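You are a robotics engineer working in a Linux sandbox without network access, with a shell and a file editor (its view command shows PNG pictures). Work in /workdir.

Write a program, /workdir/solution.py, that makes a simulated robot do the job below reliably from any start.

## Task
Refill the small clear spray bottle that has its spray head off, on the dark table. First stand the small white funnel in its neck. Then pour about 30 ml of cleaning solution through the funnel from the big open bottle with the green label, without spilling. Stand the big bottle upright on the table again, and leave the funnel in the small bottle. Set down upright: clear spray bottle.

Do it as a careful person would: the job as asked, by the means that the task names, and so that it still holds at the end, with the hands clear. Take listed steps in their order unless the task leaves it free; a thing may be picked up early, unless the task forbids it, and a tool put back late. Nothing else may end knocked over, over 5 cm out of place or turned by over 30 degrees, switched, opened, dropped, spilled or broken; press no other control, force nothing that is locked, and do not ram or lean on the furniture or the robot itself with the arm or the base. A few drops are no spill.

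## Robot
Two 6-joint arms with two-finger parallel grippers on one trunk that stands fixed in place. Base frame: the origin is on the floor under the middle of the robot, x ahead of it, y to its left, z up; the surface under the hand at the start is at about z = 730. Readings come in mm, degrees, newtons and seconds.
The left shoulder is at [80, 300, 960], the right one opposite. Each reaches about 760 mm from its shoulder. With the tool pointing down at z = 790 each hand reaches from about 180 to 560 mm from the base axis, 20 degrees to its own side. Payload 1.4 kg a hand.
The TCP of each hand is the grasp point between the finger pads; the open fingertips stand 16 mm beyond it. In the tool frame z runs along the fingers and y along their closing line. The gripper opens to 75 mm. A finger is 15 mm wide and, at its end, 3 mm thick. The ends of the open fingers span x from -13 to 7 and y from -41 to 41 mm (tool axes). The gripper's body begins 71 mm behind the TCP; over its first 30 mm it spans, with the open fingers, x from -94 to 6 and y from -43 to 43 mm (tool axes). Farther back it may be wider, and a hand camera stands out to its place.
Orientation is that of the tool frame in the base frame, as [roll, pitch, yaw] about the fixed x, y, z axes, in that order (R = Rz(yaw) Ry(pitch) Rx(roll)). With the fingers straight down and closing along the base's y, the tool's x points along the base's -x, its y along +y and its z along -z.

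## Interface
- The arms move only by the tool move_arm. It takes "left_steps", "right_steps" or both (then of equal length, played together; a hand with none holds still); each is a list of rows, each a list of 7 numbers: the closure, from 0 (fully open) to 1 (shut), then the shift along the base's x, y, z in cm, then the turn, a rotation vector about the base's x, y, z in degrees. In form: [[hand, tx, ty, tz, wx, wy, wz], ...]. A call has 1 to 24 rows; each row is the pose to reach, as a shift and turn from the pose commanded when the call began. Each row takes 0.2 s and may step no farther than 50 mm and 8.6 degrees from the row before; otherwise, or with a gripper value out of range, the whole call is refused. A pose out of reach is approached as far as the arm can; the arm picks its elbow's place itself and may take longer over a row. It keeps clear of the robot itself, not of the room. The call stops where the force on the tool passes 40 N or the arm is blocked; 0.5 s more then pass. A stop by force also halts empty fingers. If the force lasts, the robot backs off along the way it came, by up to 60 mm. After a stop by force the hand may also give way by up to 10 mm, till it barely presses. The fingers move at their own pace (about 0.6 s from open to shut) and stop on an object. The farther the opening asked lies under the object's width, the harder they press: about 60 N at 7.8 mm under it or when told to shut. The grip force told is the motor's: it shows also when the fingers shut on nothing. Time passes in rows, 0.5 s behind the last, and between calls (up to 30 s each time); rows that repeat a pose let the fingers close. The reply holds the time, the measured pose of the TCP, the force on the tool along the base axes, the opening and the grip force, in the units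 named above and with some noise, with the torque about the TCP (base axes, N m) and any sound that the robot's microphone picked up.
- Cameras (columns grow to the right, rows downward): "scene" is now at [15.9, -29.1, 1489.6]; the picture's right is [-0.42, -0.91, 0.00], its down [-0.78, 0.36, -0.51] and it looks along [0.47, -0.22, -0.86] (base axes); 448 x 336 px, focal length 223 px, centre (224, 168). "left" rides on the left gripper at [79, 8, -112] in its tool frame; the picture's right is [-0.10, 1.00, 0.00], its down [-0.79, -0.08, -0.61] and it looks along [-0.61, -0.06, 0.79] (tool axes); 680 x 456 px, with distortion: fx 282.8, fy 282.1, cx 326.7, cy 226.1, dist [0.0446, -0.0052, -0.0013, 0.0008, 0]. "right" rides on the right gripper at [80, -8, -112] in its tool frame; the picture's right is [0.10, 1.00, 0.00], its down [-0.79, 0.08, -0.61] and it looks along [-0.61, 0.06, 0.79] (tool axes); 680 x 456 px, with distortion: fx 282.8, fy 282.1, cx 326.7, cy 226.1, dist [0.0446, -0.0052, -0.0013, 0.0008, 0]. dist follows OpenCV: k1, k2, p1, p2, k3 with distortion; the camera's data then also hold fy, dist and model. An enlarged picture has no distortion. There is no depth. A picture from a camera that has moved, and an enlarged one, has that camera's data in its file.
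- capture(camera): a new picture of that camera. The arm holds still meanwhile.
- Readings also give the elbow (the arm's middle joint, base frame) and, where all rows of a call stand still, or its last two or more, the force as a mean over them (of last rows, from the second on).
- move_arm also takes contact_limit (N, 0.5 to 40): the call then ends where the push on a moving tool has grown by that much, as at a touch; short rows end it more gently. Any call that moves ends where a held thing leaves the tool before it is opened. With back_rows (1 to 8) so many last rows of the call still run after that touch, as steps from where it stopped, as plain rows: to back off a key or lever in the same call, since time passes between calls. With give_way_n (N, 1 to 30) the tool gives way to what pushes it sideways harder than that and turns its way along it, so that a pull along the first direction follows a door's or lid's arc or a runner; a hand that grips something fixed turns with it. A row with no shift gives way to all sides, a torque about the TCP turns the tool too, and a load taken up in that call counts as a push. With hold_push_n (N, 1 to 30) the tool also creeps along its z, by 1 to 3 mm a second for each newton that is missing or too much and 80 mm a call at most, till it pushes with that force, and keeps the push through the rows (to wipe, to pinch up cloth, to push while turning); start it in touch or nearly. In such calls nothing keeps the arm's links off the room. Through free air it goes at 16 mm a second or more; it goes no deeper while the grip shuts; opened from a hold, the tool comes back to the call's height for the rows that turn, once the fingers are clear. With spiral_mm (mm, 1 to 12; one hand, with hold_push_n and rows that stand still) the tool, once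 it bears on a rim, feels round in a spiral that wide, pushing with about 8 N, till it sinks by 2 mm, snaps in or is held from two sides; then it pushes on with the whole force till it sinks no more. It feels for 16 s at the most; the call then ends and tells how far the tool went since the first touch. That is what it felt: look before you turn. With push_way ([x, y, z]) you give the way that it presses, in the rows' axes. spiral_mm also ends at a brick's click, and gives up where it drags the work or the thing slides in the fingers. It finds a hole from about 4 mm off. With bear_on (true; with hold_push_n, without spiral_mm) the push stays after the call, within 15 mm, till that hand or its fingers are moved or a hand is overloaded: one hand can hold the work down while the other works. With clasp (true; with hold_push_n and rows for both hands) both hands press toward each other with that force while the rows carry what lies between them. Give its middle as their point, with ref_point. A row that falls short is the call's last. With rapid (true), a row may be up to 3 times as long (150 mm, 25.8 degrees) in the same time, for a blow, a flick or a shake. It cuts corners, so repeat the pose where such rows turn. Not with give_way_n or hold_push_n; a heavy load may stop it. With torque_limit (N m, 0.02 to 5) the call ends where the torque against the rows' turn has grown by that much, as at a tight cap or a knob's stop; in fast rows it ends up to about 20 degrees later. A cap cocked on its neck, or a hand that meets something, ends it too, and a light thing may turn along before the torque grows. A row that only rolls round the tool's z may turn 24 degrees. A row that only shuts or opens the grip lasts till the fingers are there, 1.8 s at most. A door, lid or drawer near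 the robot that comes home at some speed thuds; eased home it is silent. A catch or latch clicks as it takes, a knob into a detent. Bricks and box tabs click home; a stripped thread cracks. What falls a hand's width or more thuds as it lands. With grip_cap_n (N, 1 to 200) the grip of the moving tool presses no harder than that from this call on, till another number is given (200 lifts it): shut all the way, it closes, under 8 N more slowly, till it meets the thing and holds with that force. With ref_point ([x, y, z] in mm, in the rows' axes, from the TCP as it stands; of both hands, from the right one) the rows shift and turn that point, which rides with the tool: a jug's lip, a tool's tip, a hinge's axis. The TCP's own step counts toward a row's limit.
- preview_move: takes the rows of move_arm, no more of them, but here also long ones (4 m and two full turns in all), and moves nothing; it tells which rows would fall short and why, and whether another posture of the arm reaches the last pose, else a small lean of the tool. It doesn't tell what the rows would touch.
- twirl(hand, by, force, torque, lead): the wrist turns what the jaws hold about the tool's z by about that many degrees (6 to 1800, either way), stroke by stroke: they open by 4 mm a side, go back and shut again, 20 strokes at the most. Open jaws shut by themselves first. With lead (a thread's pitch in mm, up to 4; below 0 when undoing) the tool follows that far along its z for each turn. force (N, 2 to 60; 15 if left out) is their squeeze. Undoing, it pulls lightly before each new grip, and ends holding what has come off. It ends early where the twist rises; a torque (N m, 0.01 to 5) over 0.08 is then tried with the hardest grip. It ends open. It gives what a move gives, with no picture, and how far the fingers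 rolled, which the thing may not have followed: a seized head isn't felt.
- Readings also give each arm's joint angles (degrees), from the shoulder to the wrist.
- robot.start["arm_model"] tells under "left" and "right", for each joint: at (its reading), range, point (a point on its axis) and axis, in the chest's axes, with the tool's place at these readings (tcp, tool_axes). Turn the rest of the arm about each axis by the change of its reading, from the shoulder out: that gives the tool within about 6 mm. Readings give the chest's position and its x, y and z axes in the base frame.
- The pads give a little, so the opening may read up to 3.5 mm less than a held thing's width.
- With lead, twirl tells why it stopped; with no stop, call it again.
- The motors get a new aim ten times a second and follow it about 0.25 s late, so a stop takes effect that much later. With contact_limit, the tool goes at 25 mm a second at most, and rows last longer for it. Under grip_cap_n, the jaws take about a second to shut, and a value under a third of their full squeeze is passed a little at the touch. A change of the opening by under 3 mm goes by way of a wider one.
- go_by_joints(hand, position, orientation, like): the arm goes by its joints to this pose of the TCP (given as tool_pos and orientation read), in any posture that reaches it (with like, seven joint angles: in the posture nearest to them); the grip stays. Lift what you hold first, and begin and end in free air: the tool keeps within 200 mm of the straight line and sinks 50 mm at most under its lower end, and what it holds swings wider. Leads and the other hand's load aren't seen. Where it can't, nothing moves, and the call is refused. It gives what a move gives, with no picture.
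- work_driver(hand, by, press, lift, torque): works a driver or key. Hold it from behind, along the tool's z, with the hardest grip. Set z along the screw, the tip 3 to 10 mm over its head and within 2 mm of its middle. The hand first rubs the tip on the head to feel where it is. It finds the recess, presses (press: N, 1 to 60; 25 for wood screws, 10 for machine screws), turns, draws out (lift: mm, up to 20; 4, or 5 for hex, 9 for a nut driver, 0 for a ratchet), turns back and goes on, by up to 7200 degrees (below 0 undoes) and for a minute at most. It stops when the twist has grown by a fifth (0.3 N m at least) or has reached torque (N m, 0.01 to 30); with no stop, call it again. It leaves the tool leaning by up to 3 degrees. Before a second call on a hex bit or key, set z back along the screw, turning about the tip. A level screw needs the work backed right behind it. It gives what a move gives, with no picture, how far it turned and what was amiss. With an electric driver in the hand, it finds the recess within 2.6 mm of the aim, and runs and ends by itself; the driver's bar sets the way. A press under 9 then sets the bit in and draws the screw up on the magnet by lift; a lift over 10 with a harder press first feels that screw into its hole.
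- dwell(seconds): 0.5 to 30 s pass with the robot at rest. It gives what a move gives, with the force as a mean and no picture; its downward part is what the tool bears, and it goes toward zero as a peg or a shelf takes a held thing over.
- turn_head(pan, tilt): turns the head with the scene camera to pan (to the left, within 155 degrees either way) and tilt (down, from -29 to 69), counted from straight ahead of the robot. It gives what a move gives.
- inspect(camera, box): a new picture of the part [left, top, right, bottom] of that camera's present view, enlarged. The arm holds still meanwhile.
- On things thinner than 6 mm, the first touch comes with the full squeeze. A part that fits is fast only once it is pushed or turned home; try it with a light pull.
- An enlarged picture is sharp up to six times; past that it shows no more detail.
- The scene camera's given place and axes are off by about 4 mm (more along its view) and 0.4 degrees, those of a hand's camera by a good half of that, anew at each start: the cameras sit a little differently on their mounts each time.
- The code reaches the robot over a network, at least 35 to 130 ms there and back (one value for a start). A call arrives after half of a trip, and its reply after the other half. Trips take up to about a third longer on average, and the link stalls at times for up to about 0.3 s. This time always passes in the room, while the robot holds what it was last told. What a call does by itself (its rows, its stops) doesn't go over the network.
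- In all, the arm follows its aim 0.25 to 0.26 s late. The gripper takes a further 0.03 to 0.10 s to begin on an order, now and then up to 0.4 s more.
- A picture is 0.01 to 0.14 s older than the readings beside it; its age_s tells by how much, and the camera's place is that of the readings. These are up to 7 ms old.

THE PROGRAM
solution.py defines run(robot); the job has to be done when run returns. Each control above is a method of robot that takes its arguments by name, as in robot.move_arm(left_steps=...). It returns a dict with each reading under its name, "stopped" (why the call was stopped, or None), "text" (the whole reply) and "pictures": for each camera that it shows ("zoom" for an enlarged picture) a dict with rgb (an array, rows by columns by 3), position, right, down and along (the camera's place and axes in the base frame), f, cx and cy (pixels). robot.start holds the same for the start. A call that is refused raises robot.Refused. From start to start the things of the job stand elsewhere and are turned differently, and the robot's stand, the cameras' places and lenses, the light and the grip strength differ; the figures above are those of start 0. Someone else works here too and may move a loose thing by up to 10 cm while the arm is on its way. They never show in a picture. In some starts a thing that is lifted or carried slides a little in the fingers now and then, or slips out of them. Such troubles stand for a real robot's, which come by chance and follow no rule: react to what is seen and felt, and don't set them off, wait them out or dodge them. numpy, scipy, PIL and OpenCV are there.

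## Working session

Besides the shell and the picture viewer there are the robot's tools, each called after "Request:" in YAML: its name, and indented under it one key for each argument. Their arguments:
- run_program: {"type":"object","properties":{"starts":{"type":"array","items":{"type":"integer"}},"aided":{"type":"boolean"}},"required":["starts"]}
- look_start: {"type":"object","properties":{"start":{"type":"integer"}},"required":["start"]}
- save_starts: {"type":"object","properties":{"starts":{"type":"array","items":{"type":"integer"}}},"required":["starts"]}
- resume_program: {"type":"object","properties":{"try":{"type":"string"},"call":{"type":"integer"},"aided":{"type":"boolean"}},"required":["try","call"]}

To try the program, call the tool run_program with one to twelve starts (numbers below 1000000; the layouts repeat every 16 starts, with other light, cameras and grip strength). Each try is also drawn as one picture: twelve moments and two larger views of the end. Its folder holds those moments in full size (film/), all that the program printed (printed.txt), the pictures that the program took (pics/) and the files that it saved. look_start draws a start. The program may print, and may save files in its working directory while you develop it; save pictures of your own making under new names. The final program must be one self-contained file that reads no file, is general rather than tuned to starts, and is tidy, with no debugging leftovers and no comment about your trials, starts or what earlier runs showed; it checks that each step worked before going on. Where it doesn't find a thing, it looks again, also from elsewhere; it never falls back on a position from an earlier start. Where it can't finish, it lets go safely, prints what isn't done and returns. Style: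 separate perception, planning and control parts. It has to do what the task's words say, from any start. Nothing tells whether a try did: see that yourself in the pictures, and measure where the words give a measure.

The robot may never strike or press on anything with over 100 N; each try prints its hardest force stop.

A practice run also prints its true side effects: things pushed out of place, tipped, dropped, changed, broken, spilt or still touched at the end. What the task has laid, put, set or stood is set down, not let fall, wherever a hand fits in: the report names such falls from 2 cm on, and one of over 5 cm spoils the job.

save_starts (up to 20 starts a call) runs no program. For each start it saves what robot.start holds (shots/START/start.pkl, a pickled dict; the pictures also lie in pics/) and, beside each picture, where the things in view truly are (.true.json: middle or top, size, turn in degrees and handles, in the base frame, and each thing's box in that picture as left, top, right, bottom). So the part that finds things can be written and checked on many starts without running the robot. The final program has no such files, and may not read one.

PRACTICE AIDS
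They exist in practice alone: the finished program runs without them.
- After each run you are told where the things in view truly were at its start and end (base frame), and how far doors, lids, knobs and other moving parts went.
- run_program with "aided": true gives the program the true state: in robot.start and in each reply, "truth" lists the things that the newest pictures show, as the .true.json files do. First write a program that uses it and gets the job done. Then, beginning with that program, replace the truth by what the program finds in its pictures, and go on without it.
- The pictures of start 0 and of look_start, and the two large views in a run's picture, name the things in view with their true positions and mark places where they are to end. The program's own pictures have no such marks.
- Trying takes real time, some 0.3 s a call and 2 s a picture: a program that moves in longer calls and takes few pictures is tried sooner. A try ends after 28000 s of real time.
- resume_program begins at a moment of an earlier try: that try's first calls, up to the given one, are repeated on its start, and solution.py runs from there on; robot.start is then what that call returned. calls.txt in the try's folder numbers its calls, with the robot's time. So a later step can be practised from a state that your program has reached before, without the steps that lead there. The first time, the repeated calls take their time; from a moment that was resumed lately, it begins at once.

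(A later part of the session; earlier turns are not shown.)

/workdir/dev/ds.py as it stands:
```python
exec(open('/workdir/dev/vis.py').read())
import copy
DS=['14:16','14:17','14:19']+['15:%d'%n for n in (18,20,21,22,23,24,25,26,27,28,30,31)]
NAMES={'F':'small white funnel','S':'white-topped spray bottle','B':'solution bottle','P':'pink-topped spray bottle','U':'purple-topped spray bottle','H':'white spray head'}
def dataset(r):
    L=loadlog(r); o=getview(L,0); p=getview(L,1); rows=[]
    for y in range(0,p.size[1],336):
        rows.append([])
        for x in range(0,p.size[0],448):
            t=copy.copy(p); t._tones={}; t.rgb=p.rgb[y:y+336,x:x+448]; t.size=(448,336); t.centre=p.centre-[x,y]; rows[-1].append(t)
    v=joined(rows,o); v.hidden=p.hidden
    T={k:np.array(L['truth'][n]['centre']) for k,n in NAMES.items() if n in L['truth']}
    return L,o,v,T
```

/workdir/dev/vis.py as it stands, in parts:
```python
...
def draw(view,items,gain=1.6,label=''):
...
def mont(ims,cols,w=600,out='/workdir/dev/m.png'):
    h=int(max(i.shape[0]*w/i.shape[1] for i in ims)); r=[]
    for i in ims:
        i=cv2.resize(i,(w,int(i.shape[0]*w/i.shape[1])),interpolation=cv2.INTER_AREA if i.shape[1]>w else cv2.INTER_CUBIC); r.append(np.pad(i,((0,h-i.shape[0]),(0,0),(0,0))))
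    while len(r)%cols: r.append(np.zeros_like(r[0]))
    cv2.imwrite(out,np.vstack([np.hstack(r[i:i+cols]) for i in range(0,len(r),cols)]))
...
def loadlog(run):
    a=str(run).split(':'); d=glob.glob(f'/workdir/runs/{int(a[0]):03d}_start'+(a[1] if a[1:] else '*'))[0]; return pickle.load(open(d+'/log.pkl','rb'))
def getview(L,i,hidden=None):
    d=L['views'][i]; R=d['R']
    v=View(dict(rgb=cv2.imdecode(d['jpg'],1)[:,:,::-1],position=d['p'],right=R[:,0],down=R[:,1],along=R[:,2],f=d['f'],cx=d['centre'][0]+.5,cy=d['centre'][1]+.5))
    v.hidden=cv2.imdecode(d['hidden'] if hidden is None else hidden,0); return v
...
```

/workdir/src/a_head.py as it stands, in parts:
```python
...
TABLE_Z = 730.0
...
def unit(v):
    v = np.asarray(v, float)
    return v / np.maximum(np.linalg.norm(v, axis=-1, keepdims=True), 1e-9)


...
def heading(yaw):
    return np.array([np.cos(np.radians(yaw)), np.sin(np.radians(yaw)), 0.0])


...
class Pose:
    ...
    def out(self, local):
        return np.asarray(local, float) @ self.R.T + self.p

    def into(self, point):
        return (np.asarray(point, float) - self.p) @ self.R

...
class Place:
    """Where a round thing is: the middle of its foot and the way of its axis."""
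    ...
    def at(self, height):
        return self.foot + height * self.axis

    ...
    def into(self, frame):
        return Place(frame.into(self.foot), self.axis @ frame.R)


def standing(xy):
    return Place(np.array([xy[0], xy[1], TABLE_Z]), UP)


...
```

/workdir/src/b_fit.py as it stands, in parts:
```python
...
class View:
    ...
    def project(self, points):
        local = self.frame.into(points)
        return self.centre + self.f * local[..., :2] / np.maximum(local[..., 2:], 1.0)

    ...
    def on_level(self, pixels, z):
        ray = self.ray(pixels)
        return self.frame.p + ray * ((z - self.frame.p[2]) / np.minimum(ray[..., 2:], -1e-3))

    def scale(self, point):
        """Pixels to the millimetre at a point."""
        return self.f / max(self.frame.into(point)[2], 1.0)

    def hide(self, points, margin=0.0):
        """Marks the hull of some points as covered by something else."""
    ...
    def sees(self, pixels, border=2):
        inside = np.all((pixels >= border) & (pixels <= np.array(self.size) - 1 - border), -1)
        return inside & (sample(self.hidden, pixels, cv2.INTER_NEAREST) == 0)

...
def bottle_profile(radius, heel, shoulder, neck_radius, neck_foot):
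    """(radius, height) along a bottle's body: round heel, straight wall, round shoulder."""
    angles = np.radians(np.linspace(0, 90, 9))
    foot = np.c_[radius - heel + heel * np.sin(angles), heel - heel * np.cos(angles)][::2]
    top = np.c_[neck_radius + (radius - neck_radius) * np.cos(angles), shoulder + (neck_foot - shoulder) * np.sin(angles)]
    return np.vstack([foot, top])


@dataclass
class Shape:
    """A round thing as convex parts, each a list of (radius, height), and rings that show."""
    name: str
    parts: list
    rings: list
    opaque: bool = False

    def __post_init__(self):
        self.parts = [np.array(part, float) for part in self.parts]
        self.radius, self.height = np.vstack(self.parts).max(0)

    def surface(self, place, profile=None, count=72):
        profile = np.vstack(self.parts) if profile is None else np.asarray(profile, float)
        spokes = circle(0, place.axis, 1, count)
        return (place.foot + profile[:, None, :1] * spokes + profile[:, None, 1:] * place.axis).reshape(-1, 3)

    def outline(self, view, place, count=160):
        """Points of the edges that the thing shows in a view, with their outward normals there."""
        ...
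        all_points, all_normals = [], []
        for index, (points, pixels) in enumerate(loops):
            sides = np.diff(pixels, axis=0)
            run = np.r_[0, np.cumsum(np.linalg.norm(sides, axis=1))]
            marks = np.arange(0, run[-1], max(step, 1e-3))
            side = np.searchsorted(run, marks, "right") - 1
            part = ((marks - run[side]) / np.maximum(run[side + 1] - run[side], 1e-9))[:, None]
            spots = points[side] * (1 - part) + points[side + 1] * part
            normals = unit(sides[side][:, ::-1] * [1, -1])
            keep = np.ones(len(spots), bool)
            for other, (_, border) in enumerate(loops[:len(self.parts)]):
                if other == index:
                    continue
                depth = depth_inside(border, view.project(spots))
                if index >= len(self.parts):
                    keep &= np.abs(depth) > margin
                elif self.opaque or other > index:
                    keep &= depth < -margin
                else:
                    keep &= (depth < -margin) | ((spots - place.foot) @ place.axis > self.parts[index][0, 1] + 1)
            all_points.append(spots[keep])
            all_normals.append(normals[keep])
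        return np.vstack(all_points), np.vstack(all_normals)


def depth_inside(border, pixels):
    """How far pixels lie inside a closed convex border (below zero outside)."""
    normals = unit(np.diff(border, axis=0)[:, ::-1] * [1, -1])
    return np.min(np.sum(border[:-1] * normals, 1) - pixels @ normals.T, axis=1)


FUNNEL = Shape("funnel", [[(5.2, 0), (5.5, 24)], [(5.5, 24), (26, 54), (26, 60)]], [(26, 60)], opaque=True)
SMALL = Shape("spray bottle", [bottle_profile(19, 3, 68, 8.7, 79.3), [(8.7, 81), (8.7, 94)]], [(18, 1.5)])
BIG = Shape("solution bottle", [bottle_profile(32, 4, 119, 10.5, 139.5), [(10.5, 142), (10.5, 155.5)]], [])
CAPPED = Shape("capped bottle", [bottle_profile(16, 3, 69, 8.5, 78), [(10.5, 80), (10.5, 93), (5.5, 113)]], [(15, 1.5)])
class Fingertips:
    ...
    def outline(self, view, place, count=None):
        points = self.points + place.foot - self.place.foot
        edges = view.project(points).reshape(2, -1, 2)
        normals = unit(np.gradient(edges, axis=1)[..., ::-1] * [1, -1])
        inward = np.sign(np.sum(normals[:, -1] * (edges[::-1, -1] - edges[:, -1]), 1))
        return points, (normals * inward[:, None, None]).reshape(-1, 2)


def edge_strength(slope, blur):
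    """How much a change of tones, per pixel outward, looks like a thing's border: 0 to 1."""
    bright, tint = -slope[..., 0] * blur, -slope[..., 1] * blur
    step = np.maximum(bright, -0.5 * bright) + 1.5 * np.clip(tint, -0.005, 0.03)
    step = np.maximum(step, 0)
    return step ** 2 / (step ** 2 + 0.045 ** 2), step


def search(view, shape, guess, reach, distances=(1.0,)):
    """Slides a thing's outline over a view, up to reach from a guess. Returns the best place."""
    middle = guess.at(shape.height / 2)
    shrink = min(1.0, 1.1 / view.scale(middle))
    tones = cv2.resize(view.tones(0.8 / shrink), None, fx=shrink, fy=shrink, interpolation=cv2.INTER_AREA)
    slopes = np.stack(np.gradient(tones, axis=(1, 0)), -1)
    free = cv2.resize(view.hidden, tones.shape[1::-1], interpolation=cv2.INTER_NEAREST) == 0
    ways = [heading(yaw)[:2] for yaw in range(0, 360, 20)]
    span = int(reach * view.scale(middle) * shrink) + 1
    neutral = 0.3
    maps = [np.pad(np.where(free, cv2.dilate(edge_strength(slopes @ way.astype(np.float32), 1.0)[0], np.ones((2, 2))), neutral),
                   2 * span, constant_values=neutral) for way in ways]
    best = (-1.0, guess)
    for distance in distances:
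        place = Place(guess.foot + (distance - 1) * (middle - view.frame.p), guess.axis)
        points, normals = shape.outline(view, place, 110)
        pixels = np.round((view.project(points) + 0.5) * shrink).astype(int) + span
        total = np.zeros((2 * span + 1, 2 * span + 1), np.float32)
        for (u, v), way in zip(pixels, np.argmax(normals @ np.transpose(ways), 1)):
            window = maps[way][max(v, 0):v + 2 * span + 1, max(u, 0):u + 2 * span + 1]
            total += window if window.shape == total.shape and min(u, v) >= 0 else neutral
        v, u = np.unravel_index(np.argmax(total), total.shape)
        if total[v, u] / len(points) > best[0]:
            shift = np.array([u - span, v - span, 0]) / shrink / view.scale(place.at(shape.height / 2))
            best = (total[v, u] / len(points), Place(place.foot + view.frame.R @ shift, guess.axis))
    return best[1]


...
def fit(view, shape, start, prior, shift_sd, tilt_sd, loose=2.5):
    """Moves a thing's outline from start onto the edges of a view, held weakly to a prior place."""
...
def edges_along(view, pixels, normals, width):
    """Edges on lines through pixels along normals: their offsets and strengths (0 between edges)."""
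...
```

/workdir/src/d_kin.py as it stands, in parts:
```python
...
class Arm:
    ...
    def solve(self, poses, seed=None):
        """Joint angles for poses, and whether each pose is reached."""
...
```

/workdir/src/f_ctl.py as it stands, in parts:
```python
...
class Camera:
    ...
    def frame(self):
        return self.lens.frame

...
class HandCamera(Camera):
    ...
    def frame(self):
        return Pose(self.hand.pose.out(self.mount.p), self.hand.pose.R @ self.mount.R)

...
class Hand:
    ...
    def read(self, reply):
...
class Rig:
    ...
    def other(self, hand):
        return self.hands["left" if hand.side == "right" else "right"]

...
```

View /workdir/dev/m.png

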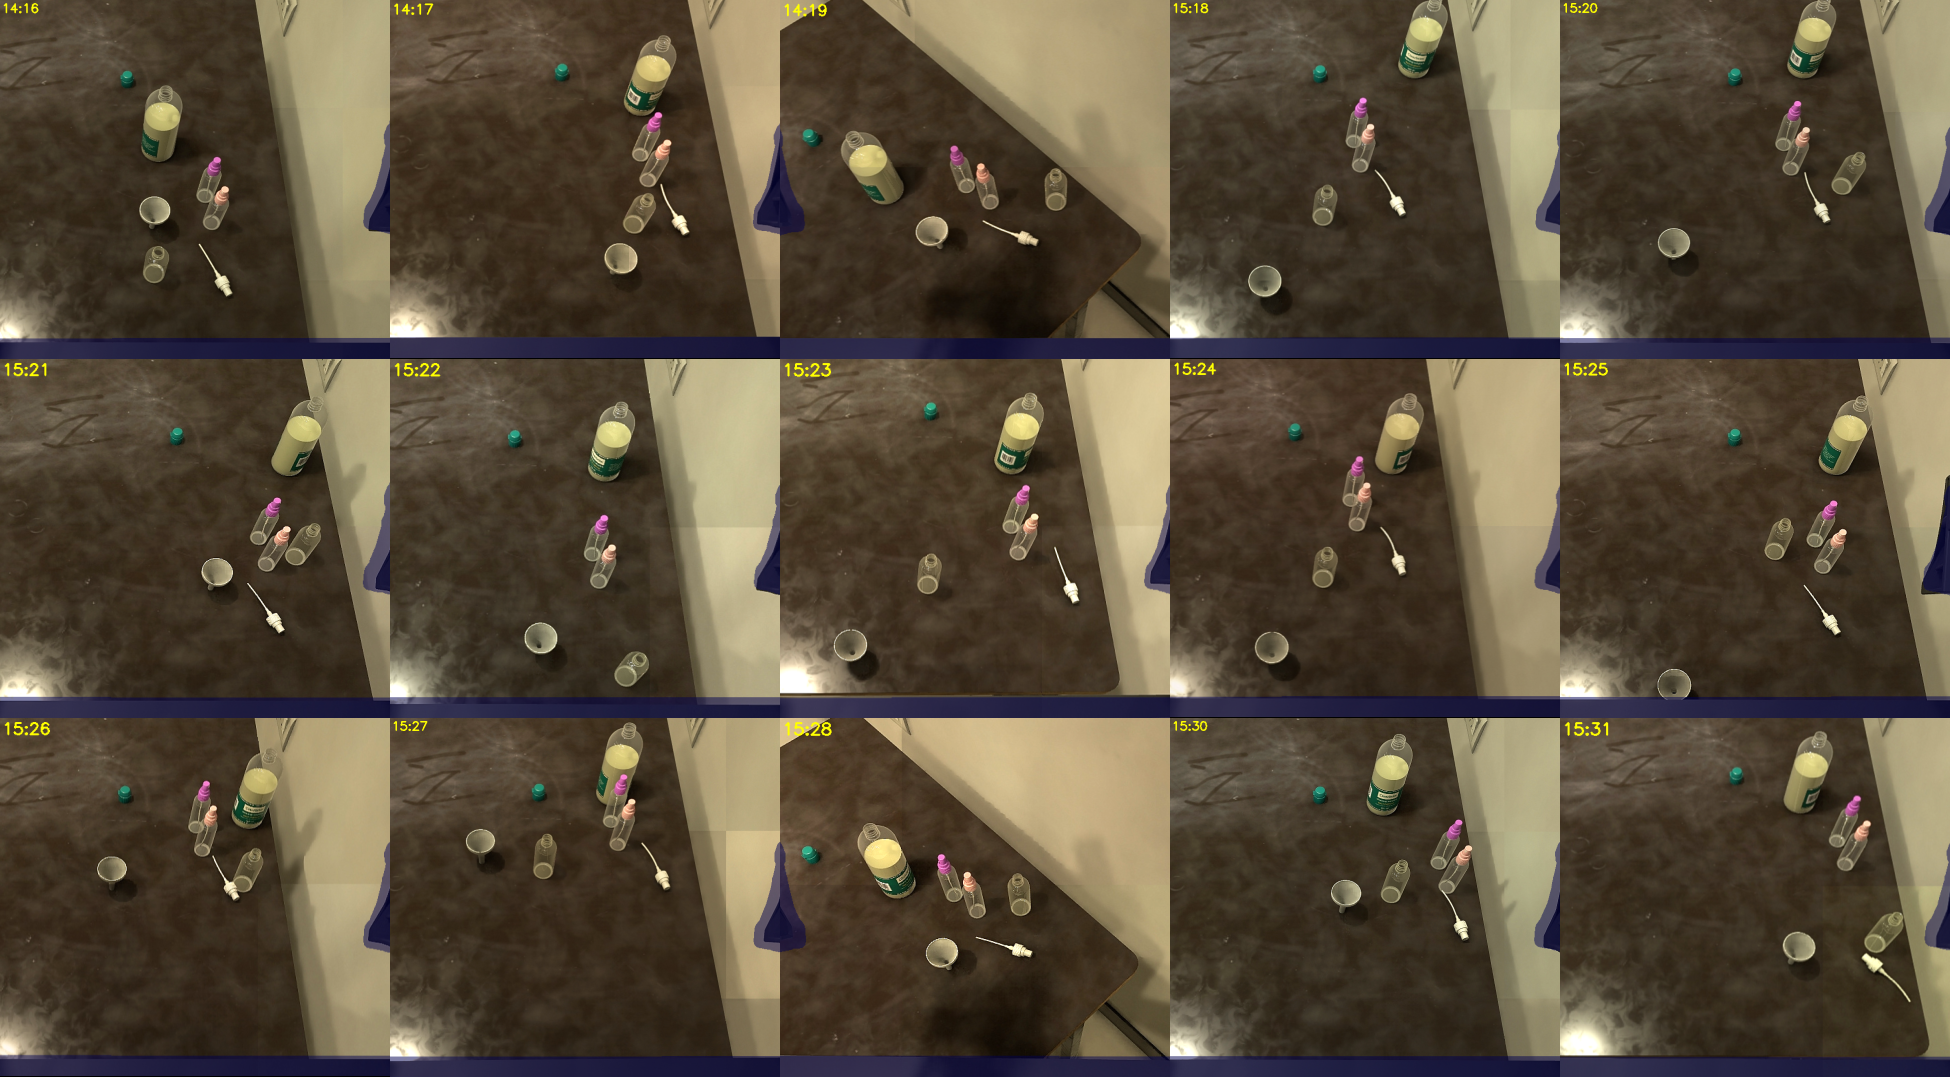

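```bash
cd /workdir; python3 - <<'E'
s=open('src/b_fit.py').read()
old=s[s.index('def search(view'):s.index('@dataclass\nclass Sighting')]
new='''EDGE_WAYS = np.array([heading(yaw)[:2] for yaw in range(0, 360, 20)], np.float32)
UNSEEN = 0.3


def edge_maps(view, shrink, spread):
    """For each way that a border may face, how much each pixel of a shrunk view looks like one."""
    tones = cv2.resize(view.tones(0.8 / shrink), None, fx=shrink, fy=shrink, interpolation=cv2.INTER_AREA)
    slopes = np.stack(np.gradient(tones, axis=(1, 0)), -1)
    free = cv2.resize(view.hidden, tones.shape[1::-1], interpolation=cv2.INTER_NEAREST) == 0
    maps = [cv2.dilate(edge_strength(slopes @ way, 1.0)[0], np.ones((spread, spread))) for way in EDGE_WAYS]
    return np.where(free, maps, np.float32(UNSEEN))


def search(view, shape, guess, reach, distances=(1.0,)):
    """Slides a thing's outline over a view, up to reach from a guess. Returns the best place."""
    middle = guess.at(shape.height / 2)
    shrink = min(1.0, 1.1 / view.scale(middle))
    span = int(reach * view.scale(middle) * shrink) + 1
    maps = np.pad(edge_maps(view, shrink, 2), ((0, 0), (2 * span,) * 2, (2 * span,) * 2), constant_values=UNSEEN)
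    best = (-1.0, guess)
    for distance in distances:
        place = Place(guess.foot + (distance - 1) * (middle - view.frame.p), guess.axis)
        points, normals = shape.outline(view, place, 110)
        pixels = np.round((view.project(points) + 0.5) * shrink).astype(int) + span
        total = np.zeros((2 * span + 1, 2 * span + 1), np.float32)
        for (u, v), way in zip(pixels, np.argmax(normals @ EDGE_WAYS.T, 1)):
            window = maps[way, max(v, 0):v + 2 * span + 1, max(u, 0):u + 2 * span + 1]
            total += window if window.shape == total.shape and min(u, v) >= 0 else UNSEEN
        v, u = np.unravel_index(np.argmax(total), total.shape)
        if total[v, u] / len(points) > best[0]:
            shift = np.array([u - span, v - span, 0]) / shrink / view.scale(place.at(shape.height / 2))
            best = (total[v, u] / len(points), Place(place.foot + view.frame.R @ shift, guess.axis))
    return best[1]


'''
s=s.replace(old,new); open('src/b_fit.py','w').write(s)
E
cat > src/c_survey.py <<'E'


def table_outline(overview):
    """Corners (x, y) of the hull of the dark table top as far as it shows."""
    bright = overview.tones(1.0)[..., 0]
    free = overview.hidden == 0
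    dark_level, light_level = np.percentile(bright[free], [12, 92])
    dark = ndimage.binary_opening((bright < 0.55 * dark_level + 0.45 * light_level) & free, iterations=3)
    labels, _ = ndimage.label(dark)
    rows, columns = np.nonzero(labels == 1 + np.argmax(np.bincount(labels[dark], minlength=2)[1:]))
    points = overview.on_level(np.c_[columns, rows], TABLE_Z)[:, :2]
    return cv2.convexHull(points.astype(np.float32))[:, 0].astype(float)


def scan_table(view, maps, shape, spots, count):
    """The best few places for a thing that stands on the table near some spots, 40 mm apart."""
    steps = np.arange(-20, 20, 2.5)
    shifts = np.stack(np.meshgrid(steps, steps, [0.0]), -1).reshape(-1, 3)
    found = []
    for spot in spots:
        points, normals = shape.outline(view, standing(spot), 80)
        pixels = np.round(view.project(points + shifts[:, None])).astype(int)
        u, v = np.clip(pixels, 0, np.array(view.size) - 1).transpose(2, 0, 1)
        scores = maps[np.argmax(normals @ EDGE_WAYS.T, 1), v, u].mean(1)
        found.append((scores.max(), spot + shifts[np.argmax(scores), :2]))
    best = []
    for score, spot in sorted(found, key=lambda pair: -pair[0]):
        if len(best) < count and all(np.linalg.norm(spot - other.foot[:2]) > 15 for other in best):
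            best.append(standing(spot))
    return best
E
cat > dev/t10.py <<'E'
exec(open('/workdir/dev/ds.py').read())
ims=[]
for r in DS:
    L,o,v,T=dataset(r); t0=time.time()
    hull=table_outline(o)
    im=draw(o,[],1.3); cv2.polylines(im,[o.project(np.c_[hull,np.full(len(hull),730)]).astype(np.int32)],True,(0,0,255)); ims.append(im)
    spots=np.array([[x,y] for x in range(170,900,40) for y in range(-460,470,40)],float)
    spots=spots[(depth_inside(np.vstack([hull,hull[:1]]),spots)>-20)&v.sees(v.project(np.c_[spots,np.full(len(spots),770)]))]
    maps=edge_maps(v,1.0,3); out=[]
    for sh in (FUNNEL,SMALL,BIG,CAPPED):
        o_=[]
        for c in scan_table(v,maps,sh,spots,4):
            s=fit(v,sh,c,c,[5,5,0.01],0.01,loose=2.0)
            d={k:np.linalg.norm(t[:2]-s.place.foot[:2]) for k,t in T.items()}; k=min(d,key=d.get)
            o_.append('%s%3.0f %.2f'%(k if d[k]<40 else '-',min(d[k],99),s.match))
        out.append(' '.join(o_))
    print(r,len(spots),'%.1fs'%(time.time()-t0),' | '.join(out))
mont(ims,5,390)
E
python3 dev/t10.py
```

```text
14:16 377 7.6s F  5 0.75 P 24 0.34 - 53 0.41 P  7 0.37 | S  4 0.88 U  8 0.53 P  3 0.42 B 12 0.30 | B  7 0.95 B 38 0.30 - 46 0.35 - 69 0.28 | U  6 0.87 P  6 0.84 S  8 0.52 S 34 0.41
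14:17 413 6.9s F  6 0.57 - 42 0.37 B 17 0.41 - 42 0.39 | S  7 0.75 P 10 0.51 U  7 0.56 B 33 0.36 | B  9 0.85 B 33 0.39 B 30 0.41 U 38 0.31 | P  8 0.80 U  8 0.77 S 10 0.51 B 26 0.47
14:19 216 4.1s F  8 0.64 U 24 0.47 U  9 0.41 B 35 0.34 | S  7 0.83 P  9 0.53 U  8 0.60 U 19 0.40 | B  9 0.91 B 21 0.37 P 24 0.40 - 99 0.28 | P  7 0.88 U  8 0.94 S  4 0.52 U 21 0.42
15:18 395 7.6s F  4 0.71 - 49 0.48 B 24 0.51 U 12 0.30 | S  3 0.79 P  6 0.48 U  5 0.49 B 30 0.46 | B  5 0.84 - 53 0.20 B 39 0.34 P 34 0.31 | P  4 0.85 U  4 0.74 S  0 0.35 B 18 0.44
15:20 413 7.6s F  2 0.75 - 54 0.38 B 18 0.42 U 21 0.43 | S  3 0.75 P  2 0.52 U  4 0.54 B 29 0.44 | B  3 0.91 - 46 0.20 - 46 0.33 P 17 0.33 | P  3 0.84 U  3 0.89 B 16 0.34 S  4 0.45
15:21 413 6.3s F  5 0.75 U 27 0.36 P 26 0.45 P  5 0.42 | S  5 0.86 U  8 0.50 P  7 0.47 B 10 0.38 | B  5 0.77 - 40 0.31 - 40 0.42 P 14 0.33 | P  5 0.90 U  5 0.88 S  8 0.55 - 46 0.36
15:22 377 5.9s F  8 0.73 - 59 0.42 P 26 0.40 B 33 0.52 | S  8 0.89 U  8 0.47 P  7 0.49 B 18 0.48 | B 10 0.94 B 32 0.38 - 55 0.28 P 17 0.29 | P  9 0.89 U  9 0.88 S 12 0.49 B 20 0.49
15:23 395 5.9s F  7 0.77 B 33 0.42 B  6 0.44 U 10 0.35 | S  9 0.86 U 13 0.58 P 13 0.58 B 39 0.43 | B 16 0.92 B 39 0.41 B 22 0.57 U 28 0.39 | U 13 0.93 P 12 0.85 S  7 0.53 B 24 0.46
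15:24 377 6.2s F  3 0.67 P 22 0.40 U 12 0.44 - 53 0.31 | S  4 0.84 U  8 0.46 P  8 0.50 - 43 0.30 | B  6 0.94 B 32 0.50 B 26 0.39 U 33 0.27 | P  4 0.85 U  5 0.83 S  7 0.52 B 21 0.29
15:25 413 6.8s F  1 0.97 U 15 0.36 U 29 0.42 P 25 0.43 | S  4 0.93 P  5 0.51 U  6 0.53 B 19 0.49 | B  8 0.76 B 25 0.49 B 20 0.43 P 17 0.34 | P  5 0.95 U  6 0.95 S  7 0.52 B 20 0.45
15:26 379 6.2s F  3 0.81 - 50 0.43 P 16 0.50 - 41 0.49 | S  2 0.81 P  1 0.49 - 57 0.53 B 23 0.54 | B  2 0.79 - 47 0.41 B 13 0.47 H 21 0.41 | P  2 0.93 - 57 0.83 S  4 0.52 B 19 0.47
15:27 395 8.1s F  3 0.65 U 19 0.39 U 19 0.36 U 33 0.43 | S  5 0.59 P  8 0.61 U  7 0.56 U 31 0.33 | B  9 0.79 B 34 0.36 U 28 0.32 B 36 0.38 | P  5 0.71 U  6 0.75 S  6 0.47 U 30 0.38
15:28 213 4.2s F  8 0.72 - 41 0.52 B 19 0.38 U  5 0.40 | S  5 0.87 P 10 0.51 U  6 0.62 B 17 0.42 | B  9 0.89 B 27 0.40 B 23 0.33 P 27 0.44 | P  7 0.87 U  7 0.88 S  8 0.52 B 17 0.42
15:30 395 7.9s F  3 0.80 - 53 0.49 B 24 0.40 B 26 0.46 | S  3 0.81 U  5 0.53 P  3 0.46 B 24 0.42 | B  4 0.88 B 12 0.52 - 45 0.37 B 27 0.42 | P  5 0.85 U  5 0.87 S  6 0.48 B 17 0.39
15:31 413 6.6s F  5 0.64 U 27 0.40 P 10 0.42 P 19 0.37 | S  5 0.80 P  7 0.52 U  9 0.51 - 52 0.38 | B  6 0.90 B 40 0.50 P 15 0.37 - 41 0.36 | P  6 0.86 U  6 0.92 S  1 0.49 B 30 0.37
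```

View /workdir/dev/m.png

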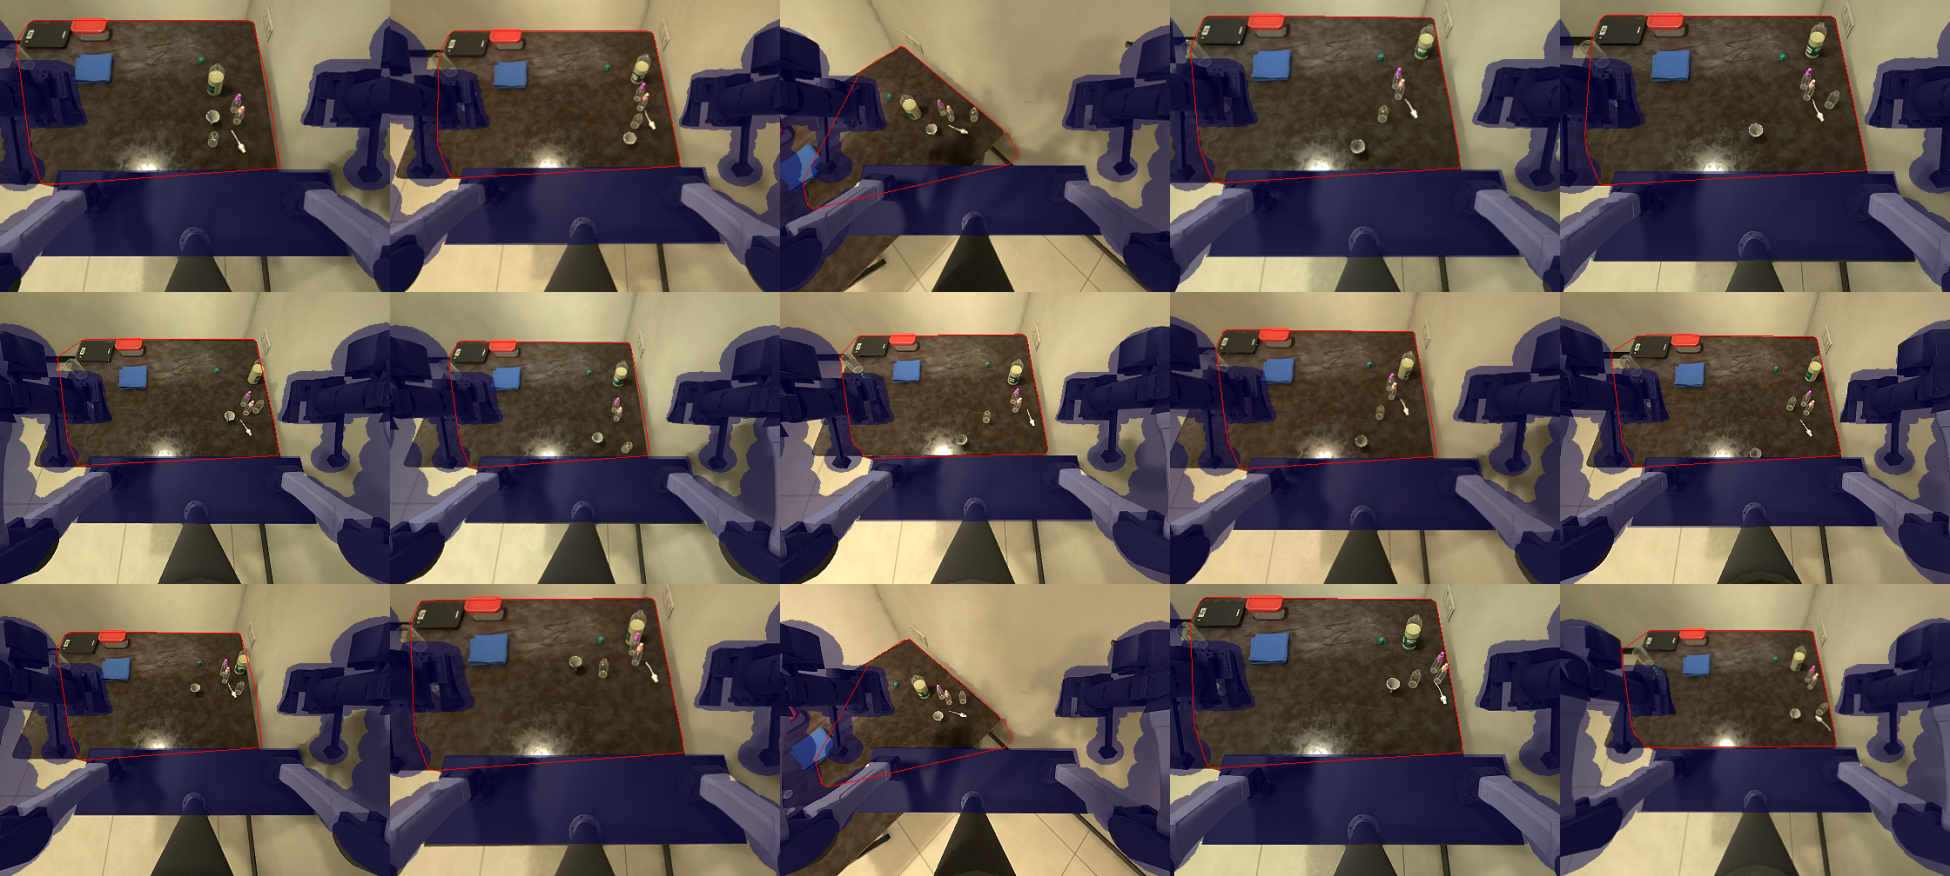

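```bash
cd /workdir; cat > /tmp/a.py <<'E'
exec(open('/workdir/dev/ds.py').read())
L=loadlog(6)
for i,F in enumerate(L['fits']): print(i,F['shape'],F['view'],F['foot'],round(F['seen'],2),round(F['match'],2),end=' | ')
ims=[]
for i,F in enumerate(L['fits']):
    if F['shape']=='spray bottle' and i in (9,13):
        v=getview(L,F['view'],F['hidden']); pl=Place(F['foot'],F['axis']); c=v.project(pl.at(55)); k=v.scale(pl.at(55))*65
        for items in ([],[(SMALL,pl,(0,0,255))]):
            v.hidden[:]=0
            im=draw(v,items,1.5); ims.append(cv2.getRectSubPix(im,(int(k),int(k*1.5)),tuple(map(float,c))))
L=loadlog(12); v=getview(L,0); v.hidden[:]=0; S=standing([318,-72]); s=fit(v,SMALL,search(v,SMALL,S,25,[.97,1,1.03]),S,15,4); pl=s.place;print(s.match)
c=v.project(pl.at(55)); k=v.scale(pl.at(55))*85
for items in ([],[(SMALL,pl,(0,0,255))]): ims.append(cv2.getRectSubPix(draw(v,items,1.5),(int(k),int(k*1.5)),tuple(map(float,c))))
L,o,p,T=dataset('15:27')
v=[getview(L,i) for i,d in enumerate(L['views']) if d.get('what')==NAMES['S']][0]; S=standing(T['S']); s=fit(v,SMALL,search(v,SMALL,S,15),S,[9,9,.01],.01); pl=s.place; print(s.match)
c=v.project(pl.at(47)); k=v.scale(pl.at(55))*70
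for items in ([],[(SMALL,pl,(0,0,255))]): ims.append(cv2.getRectSubPix(draw(v,items,1.8),(int(k),int(k*1.5)),tuple(map(float,c))))
mont(ims,4,440)
E
python3 /tmp/a.py
```

```text
0 fingertips 0 [ 301.14 -250.78 1073.8 ] 1.0 0.97 | 1 funnel 1 [416.03 -64.34 733.7 ] 1.0 1.0 | 2 funnel 2 [414.91 -64.53 733.92] 1.0 1.0 | 3 funnel 3 [414.74 -66.56 733.52] 1.0 0.99 | 4 funnel 4 [412.8  -65.14 733.77] 1.0 0.96 | 5 funnel 5 [413.05 -65.42 734.02] 1.0 0.99 | 6 funnel 6 [410.83 -65.63 734.28] 0.73 0.9 | 7 funnel 7 [410.36 -66.76 862.55] 0.73 0.88 | 8 funnel 8 [315.76 -65.25 861.21] 0.74 0.87 | 9 spray bottle 8 [320.15 -63.25 738.5 ] 0.93 0.77 | 10 funnel 9 [315.45 -65.58 846.71] 0.75 0.89 | 11 spray bottle 9 [320.49 -64.46 738.43] 0.98 0.68 | 12 funnel 10 [314.82 -66.87 837.97] 0.75 0.87 | 13 spray bottle 10 [319.74 -64.59 738.37] 0.96 0.66 | 14 funnel 11 [313.23 -65.96 839.01] 0.75 0.9 | 15 spray bottle 11 [319.16 -63.39 739.24] 0.95 0.71 | 16 funnel 12 [310.33 -67.47 833.77] 0.75 0.89 | 17 spray bottle 12 [318.54 -63.41 739.  ] 0.95 0.71 | 18 spray bottle 13 [319.07 -64.06 738.95] 0.95 0.69 | 19 spray bottle 14 [319.23 -65.52 737.58] 0.95 0.62 | 20 spray bottle 15 [319.29 -66.11 736.57] 0.95 0.75 | 21 spray bottle 16 [319.28 -66.22 736.4 ] 0.94 0.72 | 0.8545141816139221
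0.5856506824493408
```

View /workdir/dev/m.png

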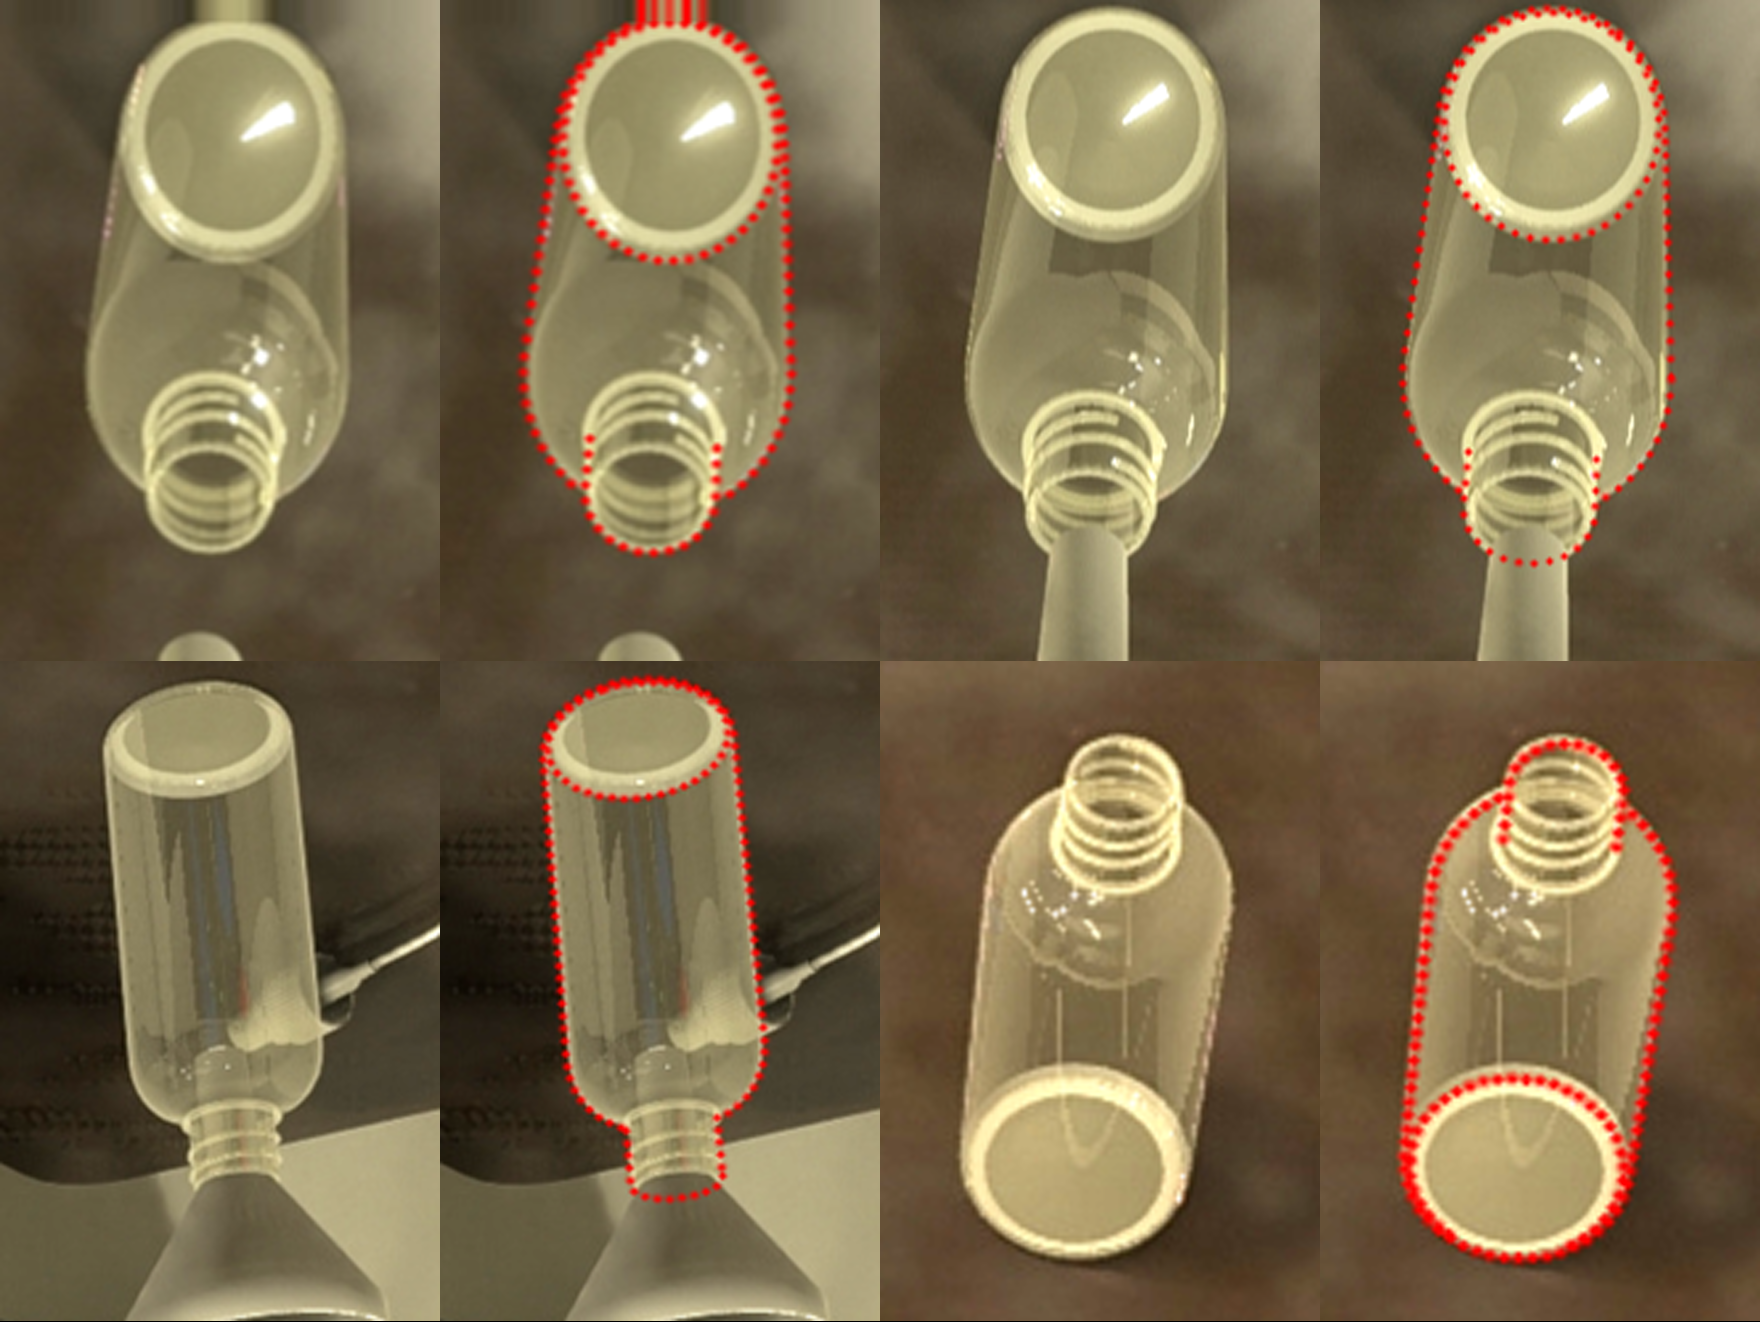

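```bash
cd /workdir; python3 - <<'E'
s=open('src/b_fit.py').read()
s=s.replace('''    """A round thing as convex parts, each a list of (radius, height), and rings that show."""''','''    """A round thing as convex parts, each a list of (radius, height), and rings that show.

    A ring with a radius below zero is lighter outside than inside.
    """''')
old=s[s.index('            normals = unit(sides[side][:, ::-1] * [1, -1])'):s.index('            all_points.append(spots[keep])')]
new='''            ring = self.rings[index - len(self.parts)] if index >= len(self.parts) else None
            normals = unit(sides[side][:, ::-1] * [1, -1]) * (np.sign(ring[0]) if ring else 1)
            keep = np.ones(len(spots), bool)
            for other, (_, border) in enumerate(loops[:len(self.parts)]):
                depth = depth_inside(border, view.project(spots))
                if ring:
                    keep &= np.abs(depth) > margin
                elif other > index or (self.opaque and other < index):
                    keep &= depth < -margin
'''
s=s.replace(old,new); open('src/b_fit.py','w').write(s)
E
cat > dev/cal.py <<'E'
exec(open('/workdir/dev/ds.py').read())
def soft(v,sh,pl):
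    P,N=sh.outline(v,pl,240); u=v.project(P); k=v.sees(u); sg=max(0.7,0.25*v.scale(pl.foot))
    o,s=edges_along(v,u[k],N[k],1.5); return np.max(s*np.exp(-.5*(o/sg)**2),1).mean()
def crop(v,sh,pl):
    u=v.project(sh.surface(pl)); lo=np.maximum(u.min(0)-20,0).astype(int); hi=np.minimum(u.max(0)+20,v.size).astype(int)
    v.rgb=v.rgb[lo[1]:hi[1],lo[0]:hi[0]].copy(); v.hidden=v.hidden[lo[1]:hi[1],lo[0]:hi[0]].copy(); v.size=v.rgb.shape[1::-1]; v.centre=v.centre-lo; v._tones={}; return v
def bundle(make,x,free,items,rounds=8):
    # items: [view, place, prior, shift_sd, tilt_sd]
    x=np.array(x,float)
    for it in range(rounds):
        sh=make(x); A=np.zeros((len(x),len(x))); b=np.zeros(len(x)); ms=[]
        for item in items:
            v,pl,prior,sd,td=item
            s=fit(v,sh,pl,prior,sd,td,loose=1.0); pl=item[1]=s.place; ms.append(s.match)
            P,N=sh.outline(v,pl,400); u=v.project(P); k=v.sees(u); P,N,u=P[k],N[k],u[k]
            sc=v.scale(pl.foot); w=max(1.0,(0.6 if it<rounds/2 else 0.35)*sc)
            o,st=edges_along(v,u,N,w); lk=st*np.exp(-.5*(o/w)**2); j=lk.argmax(1); miss=o[np.arange(len(j)),j]; wt=lk.max(1)/w**2
            Js=np.zeros((len(u),len(x)))
            for i in free:
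                y=x.copy(); y[i]+=0.3; P2,N2=make(y).outline(v,pl,1500); u2=v.project(P2)
                d=np.linalg.norm(P2[None]-P[:,None],axis=2)+5*np.linalg.norm(N2[None]-N[:,None],axis=2); m=d.argmin(1)
                Js[:,i]=np.clip(np.sum((u2[m]-u)*N,1)/0.3,-1.3*sc,1.3*sc)*(d.min(1)<1.5)
            lo=v.frame.into(P); pull=(np.c_[N,-np.sum(N*lo[:,:2],1)/lo[:,2]]*(v.f/lo[:,2:]))@v.frame.R.T
            Jp=np.c_[pull,np.cross(P-pl.at(sh.height/2),pull)]
            H=(Jp.T*wt)@Jp+np.diag(1/np.r_[np.broadcast_to(sd,3),np.radians([td]*3)]**2); C=(Jp.T*wt)@Js
            A+=(Js.T*wt)@Js-C.T@np.linalg.solve(H,C); b+=Js.T@(wt*miss)
        x+=np.clip(np.linalg.solve(A+5*np.eye(len(x)),b),-.7,.7)
        print(it,x,'match %.3f min %.2f'%(np.mean(ms),min(ms)),flush=True)
    return x
def scene_items(key,sh):
    items=[]
    for r in DS:
        L=loadlog(r)
        for i,d in enumerate(L['views']):
            if d.get('what') in [NAMES[k] for k in key]:
                v=getview(L,i); g=standing(L['truth'][d['what']]['centre']); s=fit(v,sh,search(v,sh,g,20),g,[9,9,4],.5)
                items.append([crop(v,sh,s.place),s.place,g,[9,9,4],.5])
    return items
E
cat > /tmp/a.py <<'E'
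exec(open('/workdir/dev/cal.py').read())
def make(x): return Shape('spray bottle',[bottle_profile(x[0],x[1],x[2],8.7,x[3]),[(x[4],x[5]),(x[6],x[7]),(x[8],x[9])]],[(x[10],x[11]),(-x[12],x[13])])
x=[19,3,68,79.3,9.8,80,9.5,91,8.7,94,17.5,1,14.5,1]
sh=make(x); items=scene_items('S',sh)
L=loadlog(6)
for i in (9,11,13,15,17):
    F=L['fits'][i]; v=getview(L,F['view'],F['hidden']); pl=Place(F['foot'],F['axis']); items.append([crop(v,sh,pl),pl,pl,15,4])
L=loadlog(12); v=getview(L,0); v.hidden[:]=0; S=standing([318,-72]); pl=fit(v,SMALL,search(v,SMALL,S,25,[.97,1,1.03]),S,15,4).place
v.hide(FUNNEL.surface(Place(pl.at(68),pl.axis),FUNNEL.parts[1])); items.append([crop(v,sh,pl),pl,pl,15,4])
x=bundle(make,x,[0,1,2,3,4,5,6,7,8,10,11,12,13],items,10); sh=make(x)
for it in items: print(it[1].foot-it[2].foot,end='')
mont([draw(items[i][0],[(sh,items[i][1],(0,0,255))]) for i in (0,11,13,15,17,20)],6,320)
E
time python3 /tmp/a.py
```

```text
0 [19.64  2.42 68.05 79.87 10.16 80.44  9.48 91.57  9.14 94.   18.2   0.3  15.09  0.3 ] match 0.834 min 0.68
1 [19.16  3.12 68.07 79.85  9.9  80.55  9.21 91.53  8.74 94.   18.13  1.   14.7   1.  ] match 0.864 min 0.68
2 [19.46  3.12 67.94 80.02 10.07 80.51  9.29 91.63  8.96 94.   18.51  0.3  14.96  0.3 ] match 0.871 min 0.71
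3 [19.29  3.82 67.9  79.98  9.97 80.47  9.23 91.61  8.8  94.   18.48  1.   14.81  1.  ] match 0.897 min 0.76
4 [19.39  4.2  68.01 80.21 10.02 80.67  9.23 91.7   8.97 94.   18.78  0.39 14.88  0.81] match 0.896 min 0.75
5 [19.21  4.9  68.15 80.27  9.93 80.7   9.22 91.66  8.82 94.   18.23  1.09 14.76  1.51] match 0.869 min 0.64
6 [19.48  4.35 68.06 80.47 10.07 80.82  9.26 91.77  9.08 94.   18.42  0.89 14.97  0.84] match 0.891 min 0.69
7 [19.3   4.98 67.99 80.33  9.97 80.8   9.28 91.75  8.92 94.   18.31  1.37 14.82  1.3 ] match 0.895 min 0.73
8 [19.43  4.61 68.04 80.5  10.04 80.87  9.23 91.85  9.06 94.   18.57  0.81 14.93  0.99] match 0.892 min 0.74
9 [19.34  4.48 67.76 80.24  9.99 80.71  9.28 91.82  8.9  94.   18.23  1.19 14.85  0.84] match 0.896 min 0.70
[ 3.5   1.17 -0.92][-3.25 -0.96 -1.02][ 0.2  -5.87 -2.1 ][-6.73  4.87 -0.83][ 8.16 -2.72  0.58][1.59 3.4  1.92][ 0.39  0.26 -7.54][-0.9   2.52 -0.32][0.04 2.12 3.75][ 0.96  5.55 -0.25][-1.42  0.98 -3.37][-0.34 -5.19  0.28][ 1.9   1.17 -6.73][ 2.03  1.17 -6.  ][ 2.12  1.2  -6.31][ 2.21  1.24 -6.59][ 2.36  1.34 -6.85][-2.31 -5.51 -3.07]Traceback (most recent call last):
  File "/tmp/a.py", line 12, in <module>
    mont([draw(items[i][0],[(sh,items[i][1],(0,0,255))]) for i in (0,11,13,15,17,20)],6,320)
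               ~~~~~^^^
IndexError: list index out of range

real	2m11.109s
user	2m10.975s
sys	0m0.356s
```

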